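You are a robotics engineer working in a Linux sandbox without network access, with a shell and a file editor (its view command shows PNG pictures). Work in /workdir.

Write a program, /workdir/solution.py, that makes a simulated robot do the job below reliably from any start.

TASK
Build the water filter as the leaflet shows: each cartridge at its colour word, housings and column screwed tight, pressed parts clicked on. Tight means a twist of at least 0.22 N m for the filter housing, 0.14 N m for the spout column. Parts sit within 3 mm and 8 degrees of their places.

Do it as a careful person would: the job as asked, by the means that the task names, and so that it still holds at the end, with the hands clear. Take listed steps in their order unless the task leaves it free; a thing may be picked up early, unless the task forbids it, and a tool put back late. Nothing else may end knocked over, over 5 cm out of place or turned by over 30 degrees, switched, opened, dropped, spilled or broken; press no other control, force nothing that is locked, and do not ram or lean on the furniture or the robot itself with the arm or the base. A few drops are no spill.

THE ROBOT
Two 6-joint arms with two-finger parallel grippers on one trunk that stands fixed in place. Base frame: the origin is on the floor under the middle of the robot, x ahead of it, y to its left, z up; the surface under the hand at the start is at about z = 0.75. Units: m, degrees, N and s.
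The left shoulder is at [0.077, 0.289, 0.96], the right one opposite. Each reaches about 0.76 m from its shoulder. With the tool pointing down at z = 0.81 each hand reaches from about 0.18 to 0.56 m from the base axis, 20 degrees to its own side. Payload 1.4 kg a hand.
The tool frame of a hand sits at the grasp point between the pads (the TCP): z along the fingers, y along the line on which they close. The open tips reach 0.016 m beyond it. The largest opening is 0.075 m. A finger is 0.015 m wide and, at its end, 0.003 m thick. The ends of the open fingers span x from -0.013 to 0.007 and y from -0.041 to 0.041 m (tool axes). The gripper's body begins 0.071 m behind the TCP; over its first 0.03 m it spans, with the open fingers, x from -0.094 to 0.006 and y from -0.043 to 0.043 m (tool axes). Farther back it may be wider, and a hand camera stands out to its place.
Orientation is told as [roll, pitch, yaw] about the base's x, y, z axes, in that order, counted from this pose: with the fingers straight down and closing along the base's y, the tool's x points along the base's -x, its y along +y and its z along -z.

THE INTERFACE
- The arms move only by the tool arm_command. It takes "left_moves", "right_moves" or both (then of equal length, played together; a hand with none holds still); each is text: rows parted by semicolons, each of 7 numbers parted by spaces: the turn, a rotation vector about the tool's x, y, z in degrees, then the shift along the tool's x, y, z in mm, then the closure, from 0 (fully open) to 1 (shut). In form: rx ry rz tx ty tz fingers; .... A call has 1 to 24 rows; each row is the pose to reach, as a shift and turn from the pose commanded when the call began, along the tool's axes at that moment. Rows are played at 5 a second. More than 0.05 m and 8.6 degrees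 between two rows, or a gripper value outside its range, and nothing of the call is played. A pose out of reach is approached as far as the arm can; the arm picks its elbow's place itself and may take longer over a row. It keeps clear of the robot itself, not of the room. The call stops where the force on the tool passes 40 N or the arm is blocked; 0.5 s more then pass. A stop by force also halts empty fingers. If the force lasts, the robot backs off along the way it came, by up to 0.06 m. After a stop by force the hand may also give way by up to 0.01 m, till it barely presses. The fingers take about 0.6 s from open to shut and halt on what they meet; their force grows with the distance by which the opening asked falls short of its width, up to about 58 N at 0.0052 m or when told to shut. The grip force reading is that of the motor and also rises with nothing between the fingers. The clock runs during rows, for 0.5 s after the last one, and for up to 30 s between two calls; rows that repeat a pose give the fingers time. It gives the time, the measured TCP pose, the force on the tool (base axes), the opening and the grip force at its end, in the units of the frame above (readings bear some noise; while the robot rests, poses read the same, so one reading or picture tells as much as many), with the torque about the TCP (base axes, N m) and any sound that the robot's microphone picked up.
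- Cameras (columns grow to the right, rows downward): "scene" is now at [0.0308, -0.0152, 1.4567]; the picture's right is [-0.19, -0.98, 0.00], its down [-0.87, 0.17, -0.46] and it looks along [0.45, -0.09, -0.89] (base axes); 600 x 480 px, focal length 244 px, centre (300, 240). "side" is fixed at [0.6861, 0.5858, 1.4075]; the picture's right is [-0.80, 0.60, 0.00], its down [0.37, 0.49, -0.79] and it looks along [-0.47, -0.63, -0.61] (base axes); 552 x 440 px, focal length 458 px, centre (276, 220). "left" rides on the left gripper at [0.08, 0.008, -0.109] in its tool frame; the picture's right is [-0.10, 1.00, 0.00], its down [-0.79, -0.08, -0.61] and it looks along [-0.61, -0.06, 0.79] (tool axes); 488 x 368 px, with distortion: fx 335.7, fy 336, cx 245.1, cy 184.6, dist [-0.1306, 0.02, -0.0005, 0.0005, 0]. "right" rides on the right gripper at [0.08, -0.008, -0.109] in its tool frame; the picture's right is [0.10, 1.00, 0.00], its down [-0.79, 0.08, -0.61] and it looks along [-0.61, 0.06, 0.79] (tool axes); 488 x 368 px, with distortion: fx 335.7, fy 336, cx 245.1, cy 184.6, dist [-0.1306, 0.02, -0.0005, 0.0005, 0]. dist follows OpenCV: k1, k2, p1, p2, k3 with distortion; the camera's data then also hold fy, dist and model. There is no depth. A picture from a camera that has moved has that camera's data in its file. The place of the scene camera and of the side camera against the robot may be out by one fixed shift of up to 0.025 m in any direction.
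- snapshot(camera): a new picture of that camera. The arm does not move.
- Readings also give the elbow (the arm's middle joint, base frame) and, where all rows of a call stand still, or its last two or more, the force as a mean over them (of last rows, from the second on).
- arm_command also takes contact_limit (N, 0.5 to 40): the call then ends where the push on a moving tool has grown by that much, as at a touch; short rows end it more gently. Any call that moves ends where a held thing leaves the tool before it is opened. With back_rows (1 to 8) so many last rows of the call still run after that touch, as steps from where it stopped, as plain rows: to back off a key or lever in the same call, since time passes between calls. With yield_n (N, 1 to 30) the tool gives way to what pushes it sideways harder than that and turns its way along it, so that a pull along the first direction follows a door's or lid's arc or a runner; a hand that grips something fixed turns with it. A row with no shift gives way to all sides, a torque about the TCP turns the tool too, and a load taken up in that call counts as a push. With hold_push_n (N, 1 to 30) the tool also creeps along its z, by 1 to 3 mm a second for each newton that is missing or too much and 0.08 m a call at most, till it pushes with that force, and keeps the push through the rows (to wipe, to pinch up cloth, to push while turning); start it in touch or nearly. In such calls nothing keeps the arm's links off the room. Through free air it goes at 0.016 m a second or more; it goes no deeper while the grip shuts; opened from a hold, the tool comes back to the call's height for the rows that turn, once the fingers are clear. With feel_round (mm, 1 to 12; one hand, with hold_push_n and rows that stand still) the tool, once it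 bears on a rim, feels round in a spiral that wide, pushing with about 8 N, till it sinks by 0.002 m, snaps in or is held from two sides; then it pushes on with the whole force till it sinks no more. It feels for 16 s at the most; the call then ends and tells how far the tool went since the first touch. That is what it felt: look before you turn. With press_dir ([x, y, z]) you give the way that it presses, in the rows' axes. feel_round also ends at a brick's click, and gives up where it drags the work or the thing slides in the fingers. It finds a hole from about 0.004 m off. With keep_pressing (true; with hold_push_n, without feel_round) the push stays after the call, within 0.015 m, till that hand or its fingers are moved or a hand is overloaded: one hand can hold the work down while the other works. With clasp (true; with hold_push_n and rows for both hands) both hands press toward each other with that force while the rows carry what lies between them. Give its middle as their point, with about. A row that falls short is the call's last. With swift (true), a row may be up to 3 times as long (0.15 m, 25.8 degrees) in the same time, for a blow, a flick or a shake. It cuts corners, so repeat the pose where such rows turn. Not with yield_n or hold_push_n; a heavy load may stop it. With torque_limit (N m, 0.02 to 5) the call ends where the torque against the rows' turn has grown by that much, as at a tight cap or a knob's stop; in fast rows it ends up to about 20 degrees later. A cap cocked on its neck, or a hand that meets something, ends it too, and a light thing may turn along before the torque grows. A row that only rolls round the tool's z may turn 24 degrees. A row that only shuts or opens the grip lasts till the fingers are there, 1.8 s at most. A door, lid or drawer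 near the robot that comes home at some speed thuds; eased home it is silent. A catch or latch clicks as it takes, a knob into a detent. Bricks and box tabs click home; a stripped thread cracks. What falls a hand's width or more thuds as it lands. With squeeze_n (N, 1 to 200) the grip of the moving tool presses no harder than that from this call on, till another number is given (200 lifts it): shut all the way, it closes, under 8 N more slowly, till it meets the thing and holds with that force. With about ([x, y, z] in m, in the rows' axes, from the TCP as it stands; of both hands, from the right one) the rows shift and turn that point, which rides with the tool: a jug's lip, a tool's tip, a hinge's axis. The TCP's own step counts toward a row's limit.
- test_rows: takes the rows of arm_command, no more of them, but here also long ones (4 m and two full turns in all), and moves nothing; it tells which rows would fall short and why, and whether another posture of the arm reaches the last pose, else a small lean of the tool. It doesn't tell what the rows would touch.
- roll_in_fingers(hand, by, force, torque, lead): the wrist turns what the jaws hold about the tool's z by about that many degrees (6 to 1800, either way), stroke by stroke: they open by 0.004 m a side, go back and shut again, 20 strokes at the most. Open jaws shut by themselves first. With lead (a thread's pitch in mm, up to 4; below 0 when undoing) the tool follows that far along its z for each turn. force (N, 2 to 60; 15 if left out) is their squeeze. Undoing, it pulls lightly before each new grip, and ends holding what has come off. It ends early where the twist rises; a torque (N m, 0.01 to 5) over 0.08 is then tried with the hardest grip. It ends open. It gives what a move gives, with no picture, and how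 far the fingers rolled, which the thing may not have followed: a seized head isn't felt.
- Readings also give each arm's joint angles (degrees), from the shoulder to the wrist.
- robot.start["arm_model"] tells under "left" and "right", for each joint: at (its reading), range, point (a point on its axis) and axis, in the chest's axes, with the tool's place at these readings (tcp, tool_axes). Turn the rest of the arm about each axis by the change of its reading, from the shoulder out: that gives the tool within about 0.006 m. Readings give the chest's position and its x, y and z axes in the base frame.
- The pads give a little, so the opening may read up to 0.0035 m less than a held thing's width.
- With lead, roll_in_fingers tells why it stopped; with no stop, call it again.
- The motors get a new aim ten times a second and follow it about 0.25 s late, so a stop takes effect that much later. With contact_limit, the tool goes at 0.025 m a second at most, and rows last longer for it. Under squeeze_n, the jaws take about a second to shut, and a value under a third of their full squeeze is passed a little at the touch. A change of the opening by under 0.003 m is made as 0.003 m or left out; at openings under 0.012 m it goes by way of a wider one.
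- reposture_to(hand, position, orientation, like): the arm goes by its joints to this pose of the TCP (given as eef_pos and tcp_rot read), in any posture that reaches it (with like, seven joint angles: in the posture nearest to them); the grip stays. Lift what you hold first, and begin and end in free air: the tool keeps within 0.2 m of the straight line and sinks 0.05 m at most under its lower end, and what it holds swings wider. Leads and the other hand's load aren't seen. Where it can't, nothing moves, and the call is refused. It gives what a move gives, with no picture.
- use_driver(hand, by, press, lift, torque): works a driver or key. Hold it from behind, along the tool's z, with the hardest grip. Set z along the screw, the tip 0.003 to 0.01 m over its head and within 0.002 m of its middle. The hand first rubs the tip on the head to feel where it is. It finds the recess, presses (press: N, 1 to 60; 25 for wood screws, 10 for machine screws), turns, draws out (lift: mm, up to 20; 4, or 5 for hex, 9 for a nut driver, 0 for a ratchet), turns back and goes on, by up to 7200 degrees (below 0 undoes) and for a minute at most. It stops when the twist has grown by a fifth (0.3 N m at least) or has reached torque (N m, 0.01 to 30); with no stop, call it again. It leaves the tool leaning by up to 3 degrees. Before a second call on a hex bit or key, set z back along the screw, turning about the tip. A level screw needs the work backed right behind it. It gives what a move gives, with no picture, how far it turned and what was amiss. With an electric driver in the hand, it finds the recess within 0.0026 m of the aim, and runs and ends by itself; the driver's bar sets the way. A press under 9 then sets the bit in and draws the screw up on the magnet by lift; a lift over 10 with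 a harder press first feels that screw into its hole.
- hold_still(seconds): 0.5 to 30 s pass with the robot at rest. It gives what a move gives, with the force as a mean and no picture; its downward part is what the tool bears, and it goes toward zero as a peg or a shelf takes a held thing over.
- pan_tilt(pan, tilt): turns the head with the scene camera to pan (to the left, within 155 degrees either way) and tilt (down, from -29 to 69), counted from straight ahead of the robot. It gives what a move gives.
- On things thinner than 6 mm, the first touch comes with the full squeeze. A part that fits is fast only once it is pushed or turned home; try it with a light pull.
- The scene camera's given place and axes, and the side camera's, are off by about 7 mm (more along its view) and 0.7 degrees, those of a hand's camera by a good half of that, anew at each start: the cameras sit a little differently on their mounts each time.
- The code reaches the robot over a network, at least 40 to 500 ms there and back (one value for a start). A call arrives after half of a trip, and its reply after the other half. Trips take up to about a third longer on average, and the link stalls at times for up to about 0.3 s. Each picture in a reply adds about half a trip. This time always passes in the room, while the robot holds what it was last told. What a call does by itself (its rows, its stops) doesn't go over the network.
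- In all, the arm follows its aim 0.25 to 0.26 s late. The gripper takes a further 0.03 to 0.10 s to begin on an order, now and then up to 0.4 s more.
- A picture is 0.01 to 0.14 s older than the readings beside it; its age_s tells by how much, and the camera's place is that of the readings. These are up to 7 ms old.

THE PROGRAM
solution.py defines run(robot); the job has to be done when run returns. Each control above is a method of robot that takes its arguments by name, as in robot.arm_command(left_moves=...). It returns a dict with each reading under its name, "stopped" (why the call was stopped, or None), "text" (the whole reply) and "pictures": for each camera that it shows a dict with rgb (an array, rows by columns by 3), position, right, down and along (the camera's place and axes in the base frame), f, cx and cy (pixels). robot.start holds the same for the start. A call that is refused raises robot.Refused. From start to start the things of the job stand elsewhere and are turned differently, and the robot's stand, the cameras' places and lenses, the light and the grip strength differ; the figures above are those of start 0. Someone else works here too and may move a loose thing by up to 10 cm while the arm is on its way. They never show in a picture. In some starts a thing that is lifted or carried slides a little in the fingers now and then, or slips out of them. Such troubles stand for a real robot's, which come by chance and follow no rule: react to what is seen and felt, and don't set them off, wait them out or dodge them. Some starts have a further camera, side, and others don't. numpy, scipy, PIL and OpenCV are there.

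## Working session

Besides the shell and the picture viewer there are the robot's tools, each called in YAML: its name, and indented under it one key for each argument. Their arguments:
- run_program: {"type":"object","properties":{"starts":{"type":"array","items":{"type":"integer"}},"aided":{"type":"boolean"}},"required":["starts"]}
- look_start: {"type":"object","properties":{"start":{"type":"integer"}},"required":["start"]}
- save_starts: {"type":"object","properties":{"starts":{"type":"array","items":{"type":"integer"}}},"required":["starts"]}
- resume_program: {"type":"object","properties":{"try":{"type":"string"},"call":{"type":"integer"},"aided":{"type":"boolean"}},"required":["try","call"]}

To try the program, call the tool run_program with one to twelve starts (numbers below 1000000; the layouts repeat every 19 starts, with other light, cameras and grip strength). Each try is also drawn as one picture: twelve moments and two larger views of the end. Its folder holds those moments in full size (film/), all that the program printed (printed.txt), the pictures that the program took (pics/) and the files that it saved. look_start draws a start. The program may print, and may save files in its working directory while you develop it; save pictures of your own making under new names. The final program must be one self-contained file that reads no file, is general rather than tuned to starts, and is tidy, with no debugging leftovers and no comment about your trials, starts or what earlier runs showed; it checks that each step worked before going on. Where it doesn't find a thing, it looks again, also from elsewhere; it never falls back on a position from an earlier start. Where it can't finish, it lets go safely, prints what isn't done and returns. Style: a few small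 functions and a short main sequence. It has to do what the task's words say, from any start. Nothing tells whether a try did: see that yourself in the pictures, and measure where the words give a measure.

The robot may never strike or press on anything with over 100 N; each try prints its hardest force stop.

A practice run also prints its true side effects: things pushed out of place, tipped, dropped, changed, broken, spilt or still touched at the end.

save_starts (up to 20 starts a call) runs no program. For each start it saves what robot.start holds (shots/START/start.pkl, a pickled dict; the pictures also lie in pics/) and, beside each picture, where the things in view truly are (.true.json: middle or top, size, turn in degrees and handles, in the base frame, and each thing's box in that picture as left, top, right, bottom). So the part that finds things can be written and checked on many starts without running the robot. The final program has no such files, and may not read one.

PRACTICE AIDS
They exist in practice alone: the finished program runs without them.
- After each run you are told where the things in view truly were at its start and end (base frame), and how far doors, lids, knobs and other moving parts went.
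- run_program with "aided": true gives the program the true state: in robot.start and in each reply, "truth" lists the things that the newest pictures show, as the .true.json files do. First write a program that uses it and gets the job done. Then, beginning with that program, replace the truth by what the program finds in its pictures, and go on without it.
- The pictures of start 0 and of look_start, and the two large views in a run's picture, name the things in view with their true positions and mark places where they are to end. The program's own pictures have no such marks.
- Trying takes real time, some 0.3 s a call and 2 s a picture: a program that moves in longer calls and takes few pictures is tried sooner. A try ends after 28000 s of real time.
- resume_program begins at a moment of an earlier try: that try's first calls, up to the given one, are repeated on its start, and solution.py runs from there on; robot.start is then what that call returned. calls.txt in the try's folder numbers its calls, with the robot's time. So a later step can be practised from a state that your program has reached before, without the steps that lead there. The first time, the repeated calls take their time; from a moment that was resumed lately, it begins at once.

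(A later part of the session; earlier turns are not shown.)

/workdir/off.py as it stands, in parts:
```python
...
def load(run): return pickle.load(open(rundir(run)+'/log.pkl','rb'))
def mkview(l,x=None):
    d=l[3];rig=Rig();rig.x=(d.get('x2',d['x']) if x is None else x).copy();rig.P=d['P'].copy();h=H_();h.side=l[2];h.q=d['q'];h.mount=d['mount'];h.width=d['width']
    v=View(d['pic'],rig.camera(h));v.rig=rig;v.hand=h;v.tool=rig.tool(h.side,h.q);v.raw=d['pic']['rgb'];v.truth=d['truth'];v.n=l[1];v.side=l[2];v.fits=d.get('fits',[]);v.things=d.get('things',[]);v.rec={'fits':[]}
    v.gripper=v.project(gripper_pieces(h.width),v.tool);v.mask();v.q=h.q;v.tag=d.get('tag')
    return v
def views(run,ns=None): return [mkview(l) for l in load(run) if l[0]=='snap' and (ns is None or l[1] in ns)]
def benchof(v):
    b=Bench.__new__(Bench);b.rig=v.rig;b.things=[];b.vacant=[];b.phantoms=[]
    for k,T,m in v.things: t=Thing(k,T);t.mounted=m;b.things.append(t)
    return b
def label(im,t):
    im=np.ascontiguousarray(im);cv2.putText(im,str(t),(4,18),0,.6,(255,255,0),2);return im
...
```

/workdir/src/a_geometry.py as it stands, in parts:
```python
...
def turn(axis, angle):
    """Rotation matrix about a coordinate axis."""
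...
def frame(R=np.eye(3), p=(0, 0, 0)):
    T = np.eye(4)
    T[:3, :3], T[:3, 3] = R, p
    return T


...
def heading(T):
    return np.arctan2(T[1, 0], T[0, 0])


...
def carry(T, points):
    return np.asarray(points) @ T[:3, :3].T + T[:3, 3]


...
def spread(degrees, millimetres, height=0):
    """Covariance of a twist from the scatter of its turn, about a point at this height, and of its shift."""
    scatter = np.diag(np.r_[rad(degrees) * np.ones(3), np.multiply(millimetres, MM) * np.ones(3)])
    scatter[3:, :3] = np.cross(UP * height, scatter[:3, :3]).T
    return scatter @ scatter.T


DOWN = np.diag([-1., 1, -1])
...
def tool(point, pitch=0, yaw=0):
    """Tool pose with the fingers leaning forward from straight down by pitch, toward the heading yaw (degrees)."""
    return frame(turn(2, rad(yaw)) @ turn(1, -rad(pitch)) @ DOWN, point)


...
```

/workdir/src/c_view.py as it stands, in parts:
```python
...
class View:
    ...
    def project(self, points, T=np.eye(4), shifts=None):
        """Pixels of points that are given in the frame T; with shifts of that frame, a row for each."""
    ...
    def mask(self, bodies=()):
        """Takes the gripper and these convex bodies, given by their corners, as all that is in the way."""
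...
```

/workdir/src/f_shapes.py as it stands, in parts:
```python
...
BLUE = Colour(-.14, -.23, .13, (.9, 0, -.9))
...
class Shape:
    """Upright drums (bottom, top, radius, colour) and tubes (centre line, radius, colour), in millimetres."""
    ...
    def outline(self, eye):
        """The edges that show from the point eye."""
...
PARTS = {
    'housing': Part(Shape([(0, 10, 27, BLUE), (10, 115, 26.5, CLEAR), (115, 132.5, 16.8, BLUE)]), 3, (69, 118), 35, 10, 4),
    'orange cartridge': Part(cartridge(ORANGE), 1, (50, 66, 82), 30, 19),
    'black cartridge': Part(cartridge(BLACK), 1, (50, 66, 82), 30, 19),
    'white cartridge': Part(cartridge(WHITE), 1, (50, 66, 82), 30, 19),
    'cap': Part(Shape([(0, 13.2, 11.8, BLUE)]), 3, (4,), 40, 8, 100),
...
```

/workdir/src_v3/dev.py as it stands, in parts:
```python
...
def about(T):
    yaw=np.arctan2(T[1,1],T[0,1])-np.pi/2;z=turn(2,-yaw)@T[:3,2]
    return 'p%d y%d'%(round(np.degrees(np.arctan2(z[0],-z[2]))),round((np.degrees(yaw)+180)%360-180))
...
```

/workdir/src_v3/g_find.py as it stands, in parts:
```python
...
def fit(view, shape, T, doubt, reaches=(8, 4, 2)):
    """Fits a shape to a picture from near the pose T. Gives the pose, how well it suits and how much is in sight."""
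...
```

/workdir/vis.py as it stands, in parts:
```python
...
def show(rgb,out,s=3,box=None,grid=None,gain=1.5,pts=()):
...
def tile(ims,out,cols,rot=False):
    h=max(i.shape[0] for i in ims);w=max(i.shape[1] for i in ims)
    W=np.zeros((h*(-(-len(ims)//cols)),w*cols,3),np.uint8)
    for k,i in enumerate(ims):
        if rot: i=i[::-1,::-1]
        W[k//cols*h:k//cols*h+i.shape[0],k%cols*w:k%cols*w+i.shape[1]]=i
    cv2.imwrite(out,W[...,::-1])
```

```bash
cd /workdir && cat src/dev.py; cut -c1-200 src/b_*.py; cat b.sh ed.py st.sh; cat off.py; ls
```

```text
import pickle,time,traceback
np.set_printoptions(precision=1,suppress=True,linewidth=200)
LOG=[];_out=open('dev.txt','w');TIGHT=lambda *a:None;ONLY=None;STOP=None;BLOB=None;SPY=[]
def say(*a): print(*a,file=_out,flush=True)
def deg(T): x=untwist(T);return np.r_[np.degrees(x[:3]),x[3:]*1000].round(1)
def about(T):
    yaw=np.arctan2(T[1,1],T[0,1])-np.pi/2;z=turn(2,-yaw)@T[:3,2]
    return 'p%d y%d'%(round(np.degrees(np.arctan2(z[0],-z[2]))),round((np.degrees(yaw)+180)%360-180))
def extra(r):
    return {k:str(v)[:90] for k,v in r.items() if not(k.startswith(('left_','right_','chest','head','stopped')) or k in('text','time_s','truth','pictures') or 'allow a turn' in k or 'so far' in k)}
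class Spy:
    def __init__(s,robot): s.r=robot;s.start=robot.start;s.Refused=robot.Refused;s.n=0;s.last=robot.start;s.truth=robot.start.get('truth',[]);SPY.append(s)
    def __getattr__(s,name):
        def call(**k):
            s.n+=1;r=getattr(s.r,name)(**k);s.truth=r.get('truth',s.truth)
            if name=='snapshot': s.pic=r['pictures'][k['camera']]
            else:
                s.last=r;o={a:b for a,b in k.items() if not a.endswith('_moves')}
                LOG.append(('call',s.n,name,k,{a:b for a,b in r.items() if a not in('pictures','truth','text')}))
                if (r.get('stopped') and 'torque grew' not in r['stopped']) or extra(r): say('   #%d %.0fs'%(s.n,r['time_s']),o or '',(r.get('stopped') or '')[:90],extra(r) or '')
            return r
        return call
_look=Hand.look
def look(h):
    v=_look(h);v.n=h.robot.n;v.rec=dict(pic=h.robot.pic,q=h.q.copy(),mount=h.mount,x=h.rig.x.copy(),P=h.rig.P.copy(),width=h.width,truth=h.robot.truth,fits=[],things=[(t.kind,t.pose(),t.mounted) for t in BENCH[0].things])
    LOG.append(('snap',h.robot.n,h.side,v.rec));return v
Hand.look=look
def fitted(view,thing,T,quality,seen):
    view.rec['fits'].append((thing.kind,thing.pose(),T,quality,view.pose.copy()))
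    say('    #%d fit'%view.n,thing.kind[:9],'held' if view.hand.load is thing else '','q %.2f seen %.2f'%(quality,seen),deg(inv(thing.pose())@T)[:3],((T-thing.pose())[:3,3]*1000).round(1),'z %.1f'%(T[2,3]*1000))
def TRUE(name,p):
    c=[t for t in SPY[0].truth if name in t['name']]
    return min(c,key=lambda t:norm(np.array(t['centre'][:2])-p[:2])) if c else {}
def SEALS(thing): t=TRUE('seal',thing.pose()[:3,3]);return t and (t['tilt'],t['foot_top_z'])
VN={}
def VAR(hand,name,options):
    VN[name]=VN.get(name,int(abs(SPY[0].start['left_eef_pos'][0]*1e4+SPY[0].start['right_eef_pos'][1]*1e4)))+1;o=options[VN[name]%len(options)];say('    VAR',name,o);return o
BENCH=[];_init=Bench.__init__
def init(b,robot): _init(b,robot);BENCH.append(b)
Bench.__init__=init
HK=('asked','way','read','q','opening','trusted','aligned','aim','mount','width')
def mark(b,steps):
    n=SPY[0].n;car=lambda t:'base' if t.carrier==b.rig.base else 'world'
    th=lambda L:[(t.kind,car(t),t.local,t.mounted) for t in L]
    LOG.append(('mark',n,dict(x=b.rig.x.copy(),P=b.rig.P.copy(),hands=[{k:copy.deepcopy(getattr(h,k)) for k in HK} for h in b.hands],things=th(b.things),vacant=list(b.vacant),left=len(steps))))
    say('MARK',n,'t=%.0f'%SPY[0].last['time_s'],'step',19-len(steps) if not ONLY else 0,steps[0][0],'cpu %.0f'%time.process_time())
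    if STOP and 19-len(steps)>=STOP: raise Unfinished('dev stop')
def restore(b,d):
    b.rig.x,b.rig.P,b.rig.found=d['x'].copy(),d['P'].copy(),True;b.vacant=list(d['vacant']);b.things=[]
    for h,s in zip(b.hands,d['hands']): vars(h).update(s)
    for kind,car,local,mounted in d['things']:
        t=Thing(kind,local);t.carrier=b.rig.base if car=='base' else world;t.mounted=mounted;b.things.append(t)
_run=run
def run(robot):
    global leaflet
    spy=Spy(robot)
    if BLOB:
        spy.n,d,start=pickle.loads(zlib.decompress(base64.b85decode(BLOB)));spy.start=spy.last=start;_leaflet=leaflet
        Bench.take_stock=lambda b:restore(b,d);leaflet=lambda rig:_leaflet(rig)[-d['left']:]
    elif ONLY:
        _leaflet=leaflet;leaflet=lambda rig:[_leaflet(rig)[k-1] for k in ONLY]
    if not BLOB: LOG.append(('start',{k:v for k,v in robot.start.items() if k.startswith(('left_','right_','time'))}|{'pictures':{s:{k:v for k,v in robot.start['pictures'][s].items() if k!='rgb'} for s in('left','right')}}))
    try: _run(spy)
    except Exception: say(traceback.format_exc());print('EXC')
    say('END',spy.n,'t=%.0f'%spy.last['time_s'],'cpu %.0f'%time.process_time())
    if BLOB: LOG.append(('start',start))
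    pickle.dump(LOG,open('log.pkl','wb'))

# ---------------------------------------------------------------- the base and its print

DECK = 30 * MM
SOCKETS = [np.array([x, 26, 30]) * MM for x in (-82, 0, 82)]
INLET, OUTLET, PIN = (np.array([x, -38, 30]) * MM for x in (-41, 41, 100))
HOLES = [*SOCKETS, INLET, OUTLET]
LABELS = np.array([(-82, -11, 30), (0, -11, 30), (82, -11, 30), (-16, -42, 30), (16, -42, 30)]) * MM
# "1 WHITE", "2 BLACK", "3 ORANGE", "IN" and "OUT" as one strip of bits, four to the millimetre.
PRINT = (
    'c-pO2JC5T<5UoZ7+YXHF)WJaQBTP7f!1ht*2oow0L<$oq^aTv~DCS@ShdzRPuz^z=8<++Nw%@DfN2Ar+UXL3>0csXs{a#g3<X@b7ik*0oy|_jyaY'
    ';gBd-1Iu#Px0zn{#dqg+R1Y=bR)`gpUwD0l`sN3eyo$#jX73v!yr?4pzlc)G%#n-%<FSc@H}lJ`^D;>K-CMh0pbt7jb~_BSlsL#0X)D<B8+>id)Q'
    'CMbLL^!gyLOn&s9JQHY4F;k>7CP?6ZeJ{0jvPchKSh)^=MV?+Na9EGJBla{3Imhcr-6+@CsM7JXD<>q=4QHp*so#m{ATD^CZSv}t@A$X0WeN|7xf'
    'DPj~7CwAJ3PtqEY7G5cJ&B6gEQo8c_lxOUdNzFGW6gjg0}hYfApY1L0MZAzwfBwbDj@a&KJM{ID)$6Mn^wgLQtkp2w;qaL!Sqf{TLOLC*_H4%tR?'
    'Cb5?a9b2;GgEqvn7(QY23h`hJ9?+jvS+kv+k(ghvS1*3eEKJnGPE$iug9^{gX@loU)RQ#e(ou;=-ASbggDsKY~rI@|@kaswZC@9Cp^OtP`hP<;G|'
    'U_NAJ&p@z&V1NyHSzPzJfagaQub8I5kVxl4LTR#JslM>tuk5>Mj5C@lsrbZZofF#orNI;b^HzH{MrZ}LtG9UWj+x+~nfa3<7eSnUnI;Vprg%i|u0'
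    '`s`dCo+>7@4C;oRDe^fR?0aEz1lLgnke(B(Rm>`oQah4qILq#SYI*4+>$b5R5J4Nwd$N&(s<*xPI>25<{(miLG^njrul2hofeMeKQ(NiV>O+sKZ!'
    '%L<u&m_Pe(?j%)5X2sYdoFkm~xZ`nAA8lDcfAj4r>v1C~%UQ>p>j(yRv;xC-VP5Z^RYx0HD+c0#kdO^&;;_^WI6%!uF!@wH(2Jzb#JTx5%t3Do>&'
    'G1Ar5yzH1Diwx>*vs)Rq#hqn`wDTGQl1ZVC9ytiDcP~iTh88!%#J4p{9BrRq~nK3A3em^rLN1IZx_qT**eYcObc+(B?j0Kxx+kE-HBxXV_*ow!u@'
    'vYCiclho`=_IEZcz*xv6p5X+aiVvDYvqrlnQdIWC^%X4%q=NPFfikJmcPFKgFR+jV(nPjXXbbkE_p=QII(HY}n4!IM3n>^U)o&k*$sH)(f2&#;U0'
    'oy;>s6JD2=9+iqf{QgHEo=_S41Td3cX!?PscQjp*xPhimG<|#|djw!f{=cKk-?QT>8pl=1U7SS4-ybtCZPo5MGX})=(=aEyjM8ytfPUhTaN?J;#x'
    '&27QcM+PtUyT-Bd3!3=+>`<FX&WRI(2w8$TKN*u-d5uMK!gnZ<z2F?P@x%je(**Y44HiB)7>6J@sQ%n)T~a$<<E`Q$D(`nl{kozFJq6?|SWmd7AJ'
    '86$YvQ^SZHau6$V0fx0kk-W=<YFhji9fvfSmf6Coo#i1vo')
WORDS = np.unpackbits(np.frombuffer(zlib.decompress(base64.b85decode(PRINT)), np.uint8))[:597 * 41].reshape(-1, 41).T
WORDS = np.split(cv2.GaussianBlur(-WORDS.astype(np.float32), (0, 0), 2), [161, 322, 483, 532], axis=1)

#!/bin/bash
cd /workdir; cat src/[a-z]_*.py src/dev.py "$@" > solution.py; python3 -m py_compile solution.py
def sub(p,*pairs):
    import glob
    p=glob.glob('/workdir/src/'+p+'*.py')[0];s=open(p).read()
    for old,new in zip(pairs[::2],pairs[1::2]):
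        assert s.count(old)==1,(p,old,s.count(old));s=s.replace(old,new)
    open(p,'w').write(s)
st () 
{ 
    awk -v a="step $2 " -v b="step $(($3+1)) " 'index($0,"MARK")==1&&index($0,a){p=1} index($0,"MARK")==1&&index($0,b){p=0} p' runs/$1/dev.txt | cut -c1-${4:-140}
}
import glob,pickle,time,sys,os,json
for f in sorted(glob.glob('/workdir/src/[a-z]_*.py')): exec(compile(open(f).read(),f,'exec'))
exec(open('/workdir/src/dev.py').read().replace("open('dev.txt','w')","sys.stdout"))
from vis import show,tile
np.set_printoptions(precision=2,suppress=True,linewidth=200)
class H_: load=None
def rundir(run): return sorted(glob.glob(f'/workdir/runs/{run}*'))[-1] if not os.path.isdir(f'/workdir/runs/{run}') else f'/workdir/runs/{run}'
def load(run): return pickle.load(open(rundir(run)+'/log.pkl','rb'))
def mkview(l,x=None):
    d=l[3];rig=Rig();rig.x=(d.get('x2',d['x']) if x is None else x).copy();rig.P=d['P'].copy();h=H_();h.side=l[2];h.q=d['q'];h.mount=d['mount'];h.width=d['width']
    v=View(d['pic'],rig.camera(h));v.rig=rig;v.hand=h;v.tool=rig.tool(h.side,h.q);v.raw=d['pic']['rgb'];v.truth=d['truth'];v.n=l[1];v.side=l[2];v.fits=d.get('fits',[]);v.things=d.get('things',[]);v.rec={'fits':[]}
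    v.gripper=v.project(gripper_pieces(h.width),v.tool);v.mask();v.q=h.q;v.tag=d.get('tag')
    return v
def views(run,ns=None): return [mkview(l) for l in load(run) if l[0]=='snap' and (ns is None or l[1] in ns)]
def benchof(v):
    b=Bench.__new__(Bench);b.rig=v.rig;b.things=[];b.vacant=[];b.phantoms=[]
    for k,T,m in v.things: t=Thing(k,T);t.mounted=m;b.things.append(t)
    return b
def label(im,t):
    im=np.ascontiguousarray(im);cv2.putText(im,str(t),(4,18),0,.6,(255,255,0),2);return im
def overlay(v):
    out=[]
    for kind,T0,T,q,pose in v.fits:
        p=v.pose;v.pose=pose;out.append((v.project(PARTS[kind].shape.outline(carry(inv(T),pose[:3,3]))[0],T),(255,0,255) if q>.2 else (255,255,0)));v.pose=p
    return out
def mosaic(V,cols=4,s=1,out='v/a.png',pts=overlay,box=None):
    tile([label(show(v.raw,None,s,box=box,gain=200/np.percentile(v.raw,97),pts=pts(v))[::-1,::-1],f'#{v.n}') for v in V],out,cols)
if __name__=='__main__':
    ns=set()
    for a in sys.argv[2].split(','): a=a.split('-');ns|=set(range(int(a[0]),int(a[-1])+1))
    V=views(sys.argv[1],ns);mosaic(V,int(sys.argv[3]) if len(sys.argv)>3 else min(4,len(V)),float(sys.argv[4]) if len(sys.argv)>4 else 1);print([v.n for v in V])
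__pycache__
b.sh
ba.pkl
ba.py
ba2.pkl
ba2.py
blob.py
calls.py
cm.pkl
core0.py
cov.py
cov2.py
cov3.py
dev.py
ed.py
em.py
em2.py
em3.py
exp.py
fi.py
fr.py
fs.py
k2.py
kfit.py
kin.py
lay.py
mkwords.py
mos.py
off.py
old
p2.py
p3.py
pics
prof.py
reach.py
runs
sf.py
shots
solution.py
src
src_v1
src_v2
src_v3
st.py
st.sh
start0
t1.py
t10.py
t11.py
t12.py
t13.py
t14.py
t15.py
t16.py
t17.py
t2.py
t3.py
t4.py
t5.py
t6.py
t7.py
t8.py
t9.py
tri.py
v
vis.py
x1.py
```

```bash
cd /workdir && cp -r src src_v4; for f in t13.py t15.py t16.py t17.py sf.py calls.py p3.py vis.py; do echo "## $f"; cat $f; done; ls runs | tail -30
```

```text
## t13.py
from off import *
run=sys.argv[1];last={}
for l in load(run):
    if l[0]=='snap':
        for t in l[3]['truth']:
            if any(k in t['name'] for k in sys.argv[2:]):
                s=(tuple(t['centre']),t['tilt'])
                if last.get(t['name'],(0,0))[0]!=s: print(l[1],'(prev seen %s)'%last.get(t['name'],(0,0))[1],t['name'],s)
                last[t['name']]=(s,l[1])
## t15.py
# held thing vs. seat: estimate against truth
from off import *
TN={'housing':('filter housing',66),'orange cartridge':('mineral',54),'black cartridge':('carbon',54),'white cartridge':('sediment',54),'cap':('cartridge cap',6.7),'limiter':('limiter',9.7),'strainer':('strainer',9.7),'column':('column',36.7)}
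for run in sys.argv[2:]:
  for l in load(run):
    if l[0]!='snap': continue
    d=l[3];F=d['fits']
    if len(F)<2 or F[0][0]!=F[1][0] or F[0][0] not in TN or sys.argv[1] not in F[0][0]: continue
    name,h=TN[F[0][0]];tr=[t for t in d['truth'] if name in t['name']]
    if not tr: continue
    t=min(tr,key=lambda t:norm(np.array(t['centre'])-carry(F[0][2],UP*h*MM)))
    if len(F)>2:
        n2,h2=TN[F[2][0]];s=[t for t in d['truth'] if n2 in t['name']]
        if not s: continue
        shift=np.array(s[0]['centre'])-carry(F[2][2],UP*h2*MM)
    else: continue
    side=l[2];rig=Rig();rig.x=d['x'];G=rig.tool(side,d['q']);A=turn(2,heading(G@frame(DOWN))).T
    e=lambda T:(A@(carry(T,UP*h*MM)+shift-t['centre'])*1000).round(1)
    print(run[-3:],l[1],side[0],about(G),'prior',e(F[0][1]),'kept %.2f'%F[0][3],e(F[0][2]),'slid %.2f'%F[1][3],e(F[1][2]),'tilt',t['tilt'],'est %.1f %.1f'%tuple(np.degrees(np.arccos(f[2][2,2])) for f in F[:2]),'sup %.2f'%F[2][3],(A@shift*1000).round(1))
## t16.py
# truth of things near the hand at snapshots
from off import *
ns=set()
for a in sys.argv[2].split(','): a=a.split('-');ns|=set(range(int(a[0]),int(a[-1])+1))
for l in load(sys.argv[1]):
    if l[0]=='snap' and l[1] in ns:
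        d=l[3];rig=Rig();rig.x=d['x'];G=rig.tool(l[2],d['q'])
        print(l[1],l[2][0],about(G),(G[:3,3]*1000).round(),'w%.1f'%(d['width']*1000),[(t['name'][-9:],t['centre'],t['tilt'],t['yaw'],t['foot_top_z']) for t in d['truth'] if norm(t['centre']-G[:3,3])<float(sys.argv[4]) and sys.argv[3] in t['name']])
## t17.py
from off import *
TN={'housing':'filter housing','orange cartridge':'mineral','black cartridge':'carbon','white cartridge':'sediment','cap':'cartridge cap','limiter':'limiter','strainer':'strainer','column':'column','seal':'seal','elbow':'elbow'}
def G_of(r,s,rig): return rig.tool(s,inverse(inv(Rig.ROOT[s])@frame(Rotation.from_euler('xyz',r[s+'_tcp_rot'],degrees=True).as_matrix()@DOWN,r[s+'_eef_pos'])))
for run in sys.argv[1:]:
    L=[l for l in load(run) if l[0] in('call','snap')];out=[]
    for i,l in enumerate(L):
        if l[0]=='call' and l[3].get('squeeze_n') in (8,20,30,35,40,50):
            s='left' if 'left_moves' in l[3] else 'right'
            a=[x for x in L[:i] if x[0]=='snap'][-1][3];b=next((x for x in L[i:] if x[0]=='snap'),None)
            if not b or not a['fits'] or len(b[3]['fits'])<1 or b[1]-l[1]>8: continue
            kind=a['fits'][-1][0];n=b[1];b=b[3]
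            if kind not in TN or b['fits'][0][0]!=kind: continue
            rig=Rig();rig.x=a['x'];G0=G_of(l[4],s,rig);rig.x=b['x'];G1=rig.tool(s,b['q'])
            f=lambda d,G:min((t for t in d['truth'] if TN[kind] in t['name']),key=lambda t:norm(t['centre']-G[:3,3]),default=None)
            t0,t1=f(a,G0),f(b,G1)
            if not t0 or not t1 or norm(t1['centre']-G1[:3,3])>.12: continue
            d=(inv(G1)@[*t1['centre'],1]-inv(G0)@[*t0['centre'],1])[:3];d=G1[:3,:3]@d*1000
            rose=(L[i+1][4][s+'_eef_pos'][2]-l[4][s+'_eef_pos'][2])*1000
            out.append('%s#%d %.0f%s%s'%(kind[:3],n,d[2],' t%d'%t1['tilt'] if t1['tilt']>3 else '',' (rose %.0f)'%rose if d[2]<-5 else ''))
    print(run,' | '.join(out))
## sf.py
from off import *
import itertools
import off;off.fitted=lambda *a:None
def samples(runs,kind):
    out=[]
    for run in runs:
        for v in views(run):
            for k,T0,T,q,pose in v.fits:
                if k==kind and q>.15:
                    w=copy.copy(v);w.pose=pose;out.append((w,T0,T));break
    return out
def trial(S,kind,shape,verbose=False):
    R=[]
    for v,T0,T in S:
        b=benchof(v);held=norm(T[:3,3]-v.tool[:3,3])<.13 and v.hand.width<2*shape.radius+.004
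        t=min([t for t in b.things if t.kind==kind],key=lambda t:norm(t.pose()[:3,3]-T[:3,3]));t.shape=shape
        T1=flat(*T[:3,3],heading(T));t.local=T1
        X,q=b.measure(v,t,spread(4,3,.008) if held else spread((.3,.3,8),(5,5,3)))
        tilt=np.degrees((inv(v.tool)@X)[:3,2]@[1,0,0]-(inv(v.tool)@T1)[:3,2]@[1,0,0])
        R.append((v.n,held,q,X[2,3]*1000,tilt))
    R=np.array(R,float);h=R[:,1]>0
    if verbose: print(R.round(2))
    return 'loose q %.2f z %s held q %.2f tilt %s'%(R[~h,2].mean(),R[~h,3].round(1),R[h,2].mean(),R[h,4].round(1))
if __name__=='__main__':
    S=samples(['022_start4'],'knob')
    print(trial(S,'knob',PARTS['knob'].shape))
    for h1,r2,h2 in itertools.product((15,16),(10.5,11.2),(17.2,18)):
        print(h1,r2,h2,trial(S,'knob',Shape([(0,h1,12.9,GREEN),(h1,h2,r2,GREEN)])))
## calls.py
import pickle,sys
L=pickle.load(open(f'/workdir/runs/{sys.argv[1]}/log.pkl','rb'));want=set()
for a in sys.argv[2:]:
    a=a.split('-');want|=set(range(int(a[0]),int(a[-1])+1))
for l in L:
    if l[0]=='call' and l[1] in want:
        k,r=l[3],l[4];side='left' if 'left_moves' in k or k.get('hand')=='left' else 'right';rows=k.get(side+'_moves','').split(';')
        print(l[1],r['time_s'],side[0],len(rows),' '.join('%.1f'%float(x) for x in rows[-1].split()),{a:b for a,b in k.items() if 'moves' not in a and a!='press_dir'} or '',r[side+'_eef_pos'],r[side+'_tcp_rot'],r[side+'_ft_force'],r[side+'_width'],r[side+'_gripper_force'],(r['stopped'] or '')[:60])
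## p3.py
from off import *
NAME={'filter housing':'housing','mineral cartridge':'orange cartridge','carbon cartridge':'black cartridge','sediment cartridge':'white cartridge','cartridge cap':'cap','flow limiter':'limiter','housing seal':'seal','inlet elbow':'elbow'}
class Fake:
    def __init__(s,st): s.start=st
def layout(s):
    T={}
    for f in glob.glob(f'shots/{s}/pics/*.true.json'):
        for t in json.load(open(f))['things']: T[(t['name'],tuple(t['centre']))]=t
    b=Bench(Fake(pickle.load(open(f'shots/{s}/start.pkl','rb'))));pass
    for t in T.values():
        if t['name']=='filter base': b.rig.x[48:]=*t['centre'][:2],rad(t['yaw'])
        elif t['name'] in NAME: b.things.append(Thing(NAME[t['name']],flat(*t['centre'][:2],.759 if 'seal' in t['name'] else .754,np.pi)))
    el=[t for t in b.things if t.kind=='elbow'][0];el.local[0,3]+=.007;p=el.local[:3,3]
    for k,d in(('strainer',(-.015,.065)),('knob',(-.011,-.069)),('column',(.1225,-.017)),('spout',(.098,-.141))): b.things.append(Thing(k,flat(p[0]+d[0],p[1]+d[1],.754,np.pi)))
    return b
if __name__=='__main__':
  for s in map(int,sys.argv[1:]):
    b=layout(s);t0=time.time();out=[]
    for kind,place in leaflet(b.rig):
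        seat=flat(*place+UP*PARTS[kind].seat*MM,-np.pi/2);txt=kind[:3]
        for _ in range(3):
            things=[t for t in b.things if t.kind==kind and not t.mounted];target=seat_site(b,things[0],seat)
            thing=min(things,key=lambda thing:min(plan(b,grips(kind),Site(b,thing,thing.pose()),target).cost,20)+30*apart(thing.pose(),target.T))
            total,(_,hand,grip,poses),direct=plan_transfer(b,thing,target)
            if total==np.inf: txt+=' !!!INF';break
            txt+=' %s%s l%d %s c%.0f'%('' if direct else 'RELAY ',hand.side[0],round(grip.level*1000),about(poses[1]@grip.frame).replace(' ',''),total)
            if kind not in('seal','spout') and not b.on_base(thing.pose()[:3,3]): b.vacant.append(thing.pose()[:3,3])
            thing.put(poses[1])
            if direct: break
        thing.put(b.rig.base()@seat);thing.mounted=True
        if kind in THREADS:
            try: h,g,T,span=plan_strokes(b,thing);txt+=' [%s l%d %s %d]'%(h.side[0],round(g.level*1000),about(T@g.frame).replace(' ',''),span)
            except Mishap: txt+=' [!!!]'
        if kind=='seal':
            c=[plan(b,PINCHES,Site(b,thing,thing.pose()@flat(0,0,0,a),.035,keyed=True)) for a in rad([0,45,90,135])];w=max(c,key=lambda p:p.cost);txt+=' (%.0f %s)'%(w.cost,w.grip and about(w.poses[0]@w.grip.frame)[:3])
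        out.append(txt)
    print('S%d %.0fs'%(s,time.time()-t0),'; '.join(out))
## vis.py
import numpy as np, cv2, pickle
from scipy.spatial.transform import Rotation as Ro
np.set_printoptions(precision=4,suppress=True,linewidth=200)
R0=np.diag([-1.,1,-1])
def rpy2R(r): return Ro.from_euler('xyz',r,degrees=True).as_matrix()@R0
def T_(R,p):
    T=np.eye(4);T[:3,:3]=R;T[:3,3]=p;return T
def ortho(M):
    u,_,v=np.linalg.svd(M);return u@v
def camT(pic): return T_(ortho(np.array([pic['right'],pic['down'],pic['along']]).T),pic['position'])
def toolT(r,h): return T_(rpy2R(r[h+'_tcp_rot']),r[h+'_eef_pos'])
def expT(x): return T_(Ro.from_rotvec(x[:3]).as_matrix(),x[3:6])
def logT(T): return np.r_[Ro.from_matrix(T[:3,:3]).as_rotvec(),T[:3,3]]
def proj(pic,T,P):
    c=(np.asarray(P)-T[:3,3])@T[:3,:3]; x=c[...,0]/c[...,2]; y=c[...,1]/c[...,2]
    k1,k2,p1,p2,k3=pic.get('dist',np.zeros(5)); r2=x*x+y*y; s=1+k1*r2+k2*r2*r2
    return np.stack([pic['f']*(x*s+2*p1*x*y+p2*(r2+2*x*x))+pic['cx'],pic.get('fy',pic['f'])*(y*s+p1*(r2+2*y*y)+2*p2*x*y)+pic['cy']],-1)
def rays(pic,T,uv):
    K=np.array([[pic['f'],0,pic['cx']],[0,pic.get('fy',pic['f']),pic['cy']],[0,0,1]])
    n=cv2.undistortPoints(np.asarray(uv,float).reshape(-1,1,2),K,np.array(pic.get('dist',np.zeros(5)),float)).reshape(-1,2)
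    return np.c_[n,np.ones(len(n))]@T[:3,:3].T
def onplane(pic,T,uv,z):
    d=rays(pic,T,uv); return T[:3,3]+d*((z-T[2,3])/d[:,2:3])
def snaps(path):
    return [(l[1],l[2],l[3],l[4]['pictures'][l[1]]) for l in pickle.load(open(path,'rb')) if l[0]=='snap']
def show(rgb,out,s=3,box=None,grid=None,gain=1.5,pts=()):
    im=np.clip(rgb*float(gain),0,255).astype(np.uint8); x0,y0,x1,y1=box or (0,0,im.shape[1],im.shape[0])
    im=cv2.resize(im[y0:y1,x0:x1],None,fx=s,fy=s,interpolation=cv2.INTER_CUBIC)
    for P,col in pts:
        for u,v in np.reshape(P,(-1,2)):
            if np.isfinite(u+v) and abs(u)+abs(v)<1e4: cv2.circle(im,(int(((u-x0+.5)*s-.5)*16),int(((v-y0+.5)*s-.5)*16)),14,col,-1,cv2.LINE_AA,4)
    if grid:
        for x in range(-(-x0//grid)*grid,x1,grid): cv2.putText(im,str(x),(int((x-x0+.5)*s),12),0,.4,(255,255,0)); cv2.line(im,(int((x-x0+.5)*s),0),(int((x-x0+.5)*s),20),(255,255,0))
        for y in range(-(-y0//grid)*grid,y1,grid): cv2.putText(im,str(y),(0,int((y-y0+.5)*s)),0,.4,(255,255,0)); cv2.line(im,(0,int((y-y0+.5)*s)),(20,int((y-y0+.5)*s)),(255,255,0))
    if out: cv2.imwrite(out,im[...,::-1])
    return im
def tile(ims,out,cols,rot=False):
    h=max(i.shape[0] for i in ims);w=max(i.shape[1] for i in ims)
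    W=np.zeros((h*(-(-len(ims)//cols)),w*cols,3),np.uint8)
    for k,i in enumerate(ims):
        if rot: i=i[::-1,::-1]
        W[k//cols*h:k//cols*h+i.shape[0],k%cols*w:k%cols*w+i.shape[1]]=i
    cv2.imwrite(out,W[...,::-1])
020_start19
020_start20
020_start26
020_start30
020_start33
020_start36
021_start4
022_start4
023_start38
023_start42
023_start45
023_start47
024_start57
024_start58
024_start59
024_start60
024_start61
024_start62
024_start63
024_start64
024_start65
024_start66
024_start67
024_start68
025_start100
025_start102
025_start106
025_start107
025_start111
025_start97
```

```bash
cd /workdir && python3 t17.py 025_start97 025_start100 025_start102 025_start106 025_start107 025_start111 023_start38 023_start42 023_start45 023_start47 2>&1 | cut -c1-900; python3 t15.py cap 025_start97 025_start100 025_start102| cut -c1-220
```

```text
025_start97 sea#87 1 | sea#108 1 | sea#130 -0 t8 | ora#158 2 | bla#175 1 | whi#194 -1 | cap#212 2 | cap#283 1 | cap#303 2 | cap#329 -1 | hou#348 2 | hou#414 -3 | hou#493 -2 | str#566 1 | lim#585 1 | elb#603 2
025_start100 sea#87 2 | sea#110 2 | sea#131 2 | whi#153 1 | bla#171 0 | ora#190 -1 | cap#210 1 | cap#252 -0 | cap#289 0 | hou#306 -0 | hou#381 1 | hou#465 0 | hou#540 -1 | str#622 1 | lim#643 -1 | elb#665 1 | elb#679 0
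025_start102 sea#101 3 t4 | sea#128 -1 | sea#165 2 | ora#188 1 | bla#211 3 | whi#229 1 | whi#253 2 | cap#314 1 | cap#332 1 | cap#350 2 | hou#379 1 | hou#453 3 | hou#467 0 | hou#547 0
025_start106 sea#89 1 | sea#103 1 | sea#139 3 | ora#155 -0 | bla#177 1 | whi#215 2
025_start107 sea#89 -5 t12 (rose 23) | sea#138 2 | sea#161 -3 t10 | ora#180 3 | bla#217 -26 (rose 33) | bla#320 -3
025_start111 sea#88 0 | sea#109 0 t11 | sea#134 6 | ora#148 2 | bla#169 2 | whi#187 2 | cap#210 4 | cap#230 1 | cap#266 2 | hou#312 1 | hou#376 -27 (rose 31) | hou#404 1 | hou#482 -19 (rose 35) | hou#508 -33 (rose 30)
023_start38 sea#91 -1 | hou#117 1
023_start42 sea#89 -1 t4 | sea#194 0 | sea#264 3
023_start45 sea#91 -1 | hou#111 1 | hou#253 0
023_start47 
t97 212 r p19 y10 prior [ 0.3 -0.4 -2.7] kept 0.53 [ 2.5 -0.3 -3.1] slid 0.55 [-0.1 -0.2 -0.8] tilt 1 est 0.4 7.0 sup 0.43 [ 3.2 -4.4  0.2]
t97 241 r p20 y-20 prior [ 2.8  0.5 -1.5] kept 0.56 [ 3.   0.7 -1.6] slid 0.66 [0.9 0.5 0.5] tilt 0 est 0.9 4.6 sup 0.42 [ 5.5 -3.8  1. ]
t97 283 r p20 y41 prior [-0.9 -0.3 -0.3] kept 0.46 [ 1.5 -0.3 -0.8] slid 0.57 [-0.5 -0.7  1. ] tilt 1 est 0.3 6.5 sup 0.46 [-0.2 -4.9  0.8]
t97 303 r p19 y19 prior [-0.8  0.1 -1.8] kept 0.34 [ 1.2 -0.  -1. ] slid 0.47 [-0.7 -0.4  0.3] tilt 0 est 0.3 6.1 sup 0.64 [ 2.5 -4.9  0.9]
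t97 305 r p25 y20 prior [-0.6  0.2  0.3] kept 0.58 [-1.4  0.5  0.8] slid 0.57 [-1.6  0.2  0.8] tilt 6 est 0.3 2.0 sup 0.54 [ 2.3 -5.7  0.2]
t97 329 l p34 y-38 prior [-0.9 -0.6  0.6] kept 0.62 [ 1.  -0.8 -0.8] slid 0.63 [ 1.5 -0.8 -1. ] tilt 1 est 0.9 1.5 sup 0.51 [ 5.7 -0.1  0.1]
100 210 l p-10 y-141 prior [-0.3  1.3 -2.2] kept 0.28 [ 0.1  1.2 -2.4] slid 0.39 [ 0.5  0.8 -2.6] tilt 1 est 0.2 6.1 sup 0.55 [-0.3 -4.2 -0.4]
100 213 l p-6 y8 prior [ 0.1 -0.6 -1.5] kept 0.59 [ 0.9 -1.  -3.7] slid 0.59 [ 0.8 -0.9 -3.6] tilt 6 est 0.7 1.7 sup 0.55 [-4.7  4.4 -0.2]
100 252 l p-1 y47 prior [ 1.3 -0.2 -0.8] kept 0.27 [ 1.3 -0.5 -1.5] slid 0.43 [ 1.1 -0.5 -1. ] tilt 0 est 0.3 7.1 sup 0.49 [1.1 7.2 0.1]
100 254 l p4 y2 prior [ 0.   0.4 -0.1] kept 0.65 [-0.1  0.4 -0.1] slid 0.68 [ 0.3  0.5 -0.6] tilt 7 est 0.2 2.5 sup 0.46 [-3.7  6.6  0.2]
100 289 l p41 y-36 prior [ 0.  -0.2 -0.3] kept 0.49 [-0.8  0.1 -0.2] slid 0.52 [-4.   0.2  0.9] tilt 1 est 0.8 2.9 sup 0.39 [-8.2  3.3  0.6]
102 314 r p19 y9 prior [ 0.1 -0.7 -1.3] kept 0.48 [ 0.7 -0.8 -1.5] slid 0.58 [-1.9 -0.   0.9] tilt 1 est 0.5 8.7 sup 0.39 [ 1.4 -3.3  0.3]
102 332 r p27 y18 prior [ 1.5 -0.9 -0.9] kept 0.47 [ 1.5 -0.5 -0.2] slid 0.54 [-0.3 -0.9  1. ] tilt 0 est 0.3 3.5 sup 0.60 [ 1.7 -3.6  0.7]
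102 350 l p42 y-35 prior [ 0.2 -0.1 -1.9] kept 0.52 [ 2.1 -0.3 -1.1] slid 0.51 [ 7.  -0.3 -4.2] tilt 2 est 1.4 9.2 sup 0.26 [3.5 0.8 0.3]
```

```bash
cd /workdir && cat > t18.py <<'EOF'
from off import *
# close-ups of the last fit in given snapshots: run:n ...
ims=[]
for a in sys.argv[2:]:
    run,ns=a.split(':')
    for v in views('025_start'+run if len(run)<4 else run,[int(n) for n in ns.split(',')]):
        k,T0,T,q,pose=v.fits[0];v.pose=pose
        c=v.project(carry(T,PARTS[k].shape.corners));m=c.mean(0);h=int(sys.argv[1])
        x0,y0=int(np.clip(m[0]-h,0,488-2*h)),int(np.clip(m[1]-h,0,368-2*h))
        pts=[(v.project(PARTS[k].shape.outline(carry(inv(T0),pose[:3,3]))[0],T0),(255,255,0))]
        ims.append(label(show(v.raw,None,360/(2*h),box=(x0,y0,x0+2*h,y0+2*h),gain=230/np.percentile(v.raw,97),pts=pts)[::-1,::-1],f'{run}#{v.n} {about(v.tool)}'))
tile(ims,'v/a.png',4)
EOF
python3 t18.py 40 97:212,241,283,329 100:210,289 102:314,350
```

```text
(no output)
```

View /workdir/v/a.png

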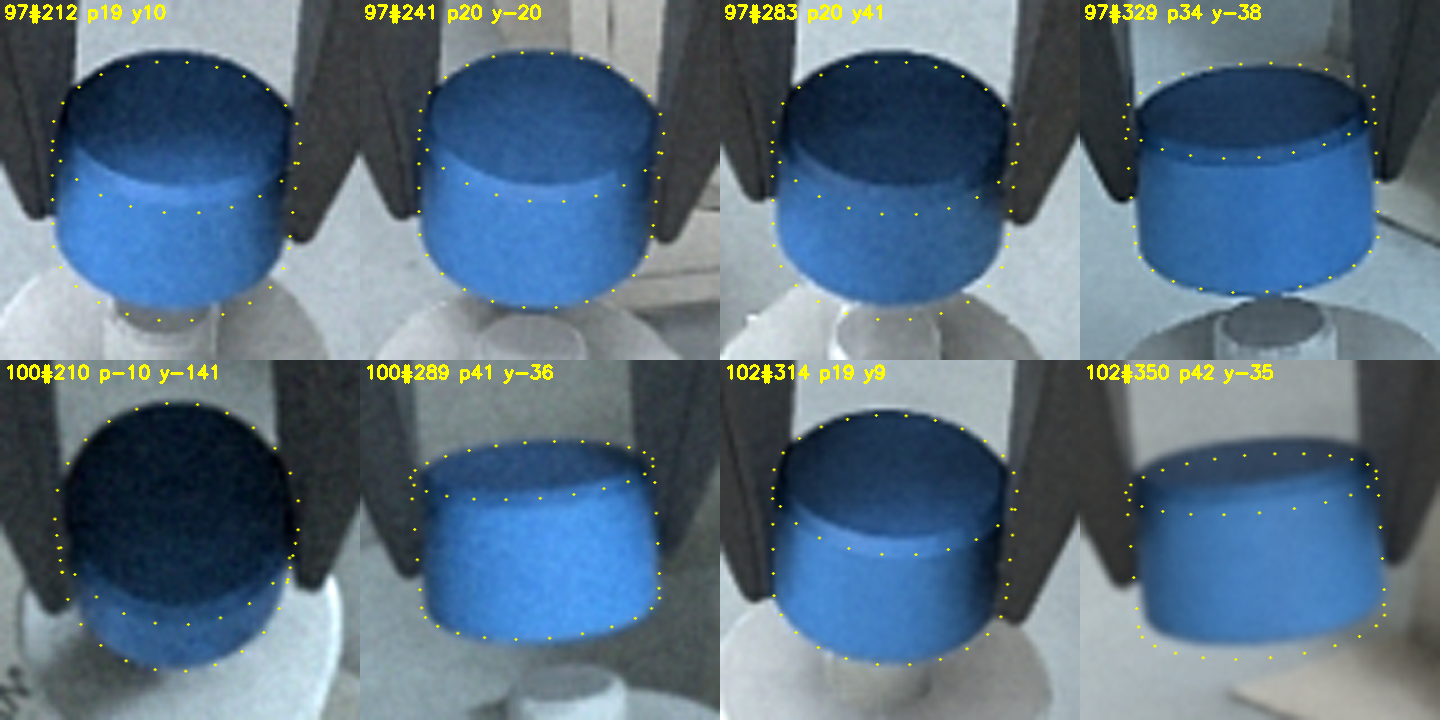

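```bash
cd /workdir && cat > sf2.py <<'EOF'
from off import *
import off;off.fitted=lambda *a:None
R25=['025_start%d'%s for s in (97,100,102,106,107,111)]
def samples(runs,kind):
    out=[]
    for run in runs:
        for l in load(run):
            if l[0]!='snap': continue
            F=[f for f in l[3]['fits'] if f[0]==kind]
            if not F or max(f[3] for f in F)<.15: continue
            v=mkview(l);held=len(F)>1 and l[3]['fits'][0][0]==kind and l[3]['fits'][1][0]==kind
            v.pose=F[0][4];v.run=run[-3:];T=F[0][1] if held else F[0][2]
            b=benchof(v);b.mask(v,T,PARTS[kind].shape)
            out.append((v,T,held))
    return out
def trial(S,shape,level=.004,tilt=12):
    R=[]
    for v,T,held in S:
        X,q,_=fit(v,shape,T,spread((.5,.5,.01),3,level) if held else spread((.3,.3,.01),3))
        Y,q2,_=fit(v,shape,X,spread((tilt,tilt,.01),3,level))
        ax=v.tool[:3,1];t=np.degrees(np.cross(X[:3,2],Y[:3,2])@ax);A=turn(2,heading(v.tool@frame(DOWN))).T
        R.append((held,q,q2,t,*(A@(X-T)[:3,3]*1000),X[2,3]*1000))
    return np.array(R,float)
def brief(R):
    h=R[:,0]>0;m=lambda x:np.median(x,0).round(2)
    return 'held q %.3f %.3f tilt %.1f d%s | loose q %.3f tilt %.1f d%s'%(R[h,1].mean(),R[h,2].mean(),m(R[h,3]),m(R[h,4:7]),R[~h,1].mean(),m(R[~h,3]),m(R[~h,4:7]))
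EOF
cat > t19.py <<'EOF'
from sf2 import *
S=samples(R25,'cap');print(len(S),sum(s[2] for s in S))
print(brief(trial(S,PARTS['cap'].shape)))
for r,h,dr,dh in [(11.5,12.2,1,1),(11.5,12.4,1.2,1),(11.3,12.2,1.1,1),(11.7,12.2,1.1,1),(11.5,12.6,1.1,1),(11.5,11.8,1.1,1),(11.5,12,1.1,1.4),(11.5,12.2,.9,1)]:
    print(r,h,dr,dh,brief(trial(S,Shape([(0,h,r,BLUE),(h,h+dh,r-dr,BLUE)]))))
for r,h in [(11.3,13.2),(11.5,13.4),(11,13.4)]: print(r,h,brief(trial(S,Shape([(0,h,r,BLUE)]))))
EOF
time python3 t19.py
```

```text
60 18
held q 0.479 0.529 tilt 3.9 d[ 0.72 -0.06 -0.34] | loose q 0.611 tilt -1.1 d[ 0.06 -0.01 -0.03]
11.5 12.2 1 1 held q 0.389 0.412 tilt 0.8 d[-1.67 -0.1   2.54] | loose q 0.450 tilt -3.9 d[-3.3   0.08  3.29]
11.5 12.4 1.2 1 held q 0.440 0.453 tilt -0.1 d[-1.37 -0.07  2.02] | loose q 0.511 tilt -0.8 d[-3.36  0.08  3.29]
11.3 12.2 1.1 1 held q 0.431 0.451 tilt 0.2 d[-2.47 -0.04  3.04] | loose q 0.507 tilt -0.6 d[-4.96  0.18  4.65]
11.7 12.2 1.1 1 held q 0.414 0.429 tilt 0.6 d[-1.03 -0.04  1.96] | loose q 0.518 tilt -0.3 d[-2.08  0.05  2.39]
11.5 12.6 1.1 1 held q 0.438 0.446 tilt 0.0 d[-1.12 -0.08  1.68] | loose q 0.509 tilt -0.7 d[-2.83  0.06  2.79]
11.5 11.8 1.1 1 held q 0.407 0.427 tilt 0.8 d[-2.04 -0.1   3.12] | loose q 0.511 tilt -0.2 d[-3.96  0.1   4.22]
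11.5 12 1.1 1.4 held q 0.450 0.459 tilt 0.4 d[-1.28 -0.12  2.25] | loose q 0.526 tilt -0.1 d[-3.22  0.06  3.34]
11.5 12.2 0.9 1 held q 0.381 0.406 tilt 0.9 d[-1.55 -0.11  2.31] | loose q 0.451 tilt -3.9 d[-3.06  0.06  3.23]
11.3 13.2 held q 0.498 0.557 tilt 3.1 d[-0.92 -0.04  1.02] | loose q 0.573 tilt -1.6 d[-2.74  0.09  2.27]
11.5 13.4 held q 0.509 0.578 tilt 3.5 d[-0.2  -0.02  0.29] | loose q 0.580 tilt -1.5 d[-1.27  0.04  1.01]
11 13.4 held q 0.519 0.612 tilt 2.8 d[-2.   -0.09  2.06] | loose q 0.524 tilt -2.0 d[-3.62  0.12  3.  ]
real	0m25.913s
user	0m25.250s
sys	0m0.815s
```

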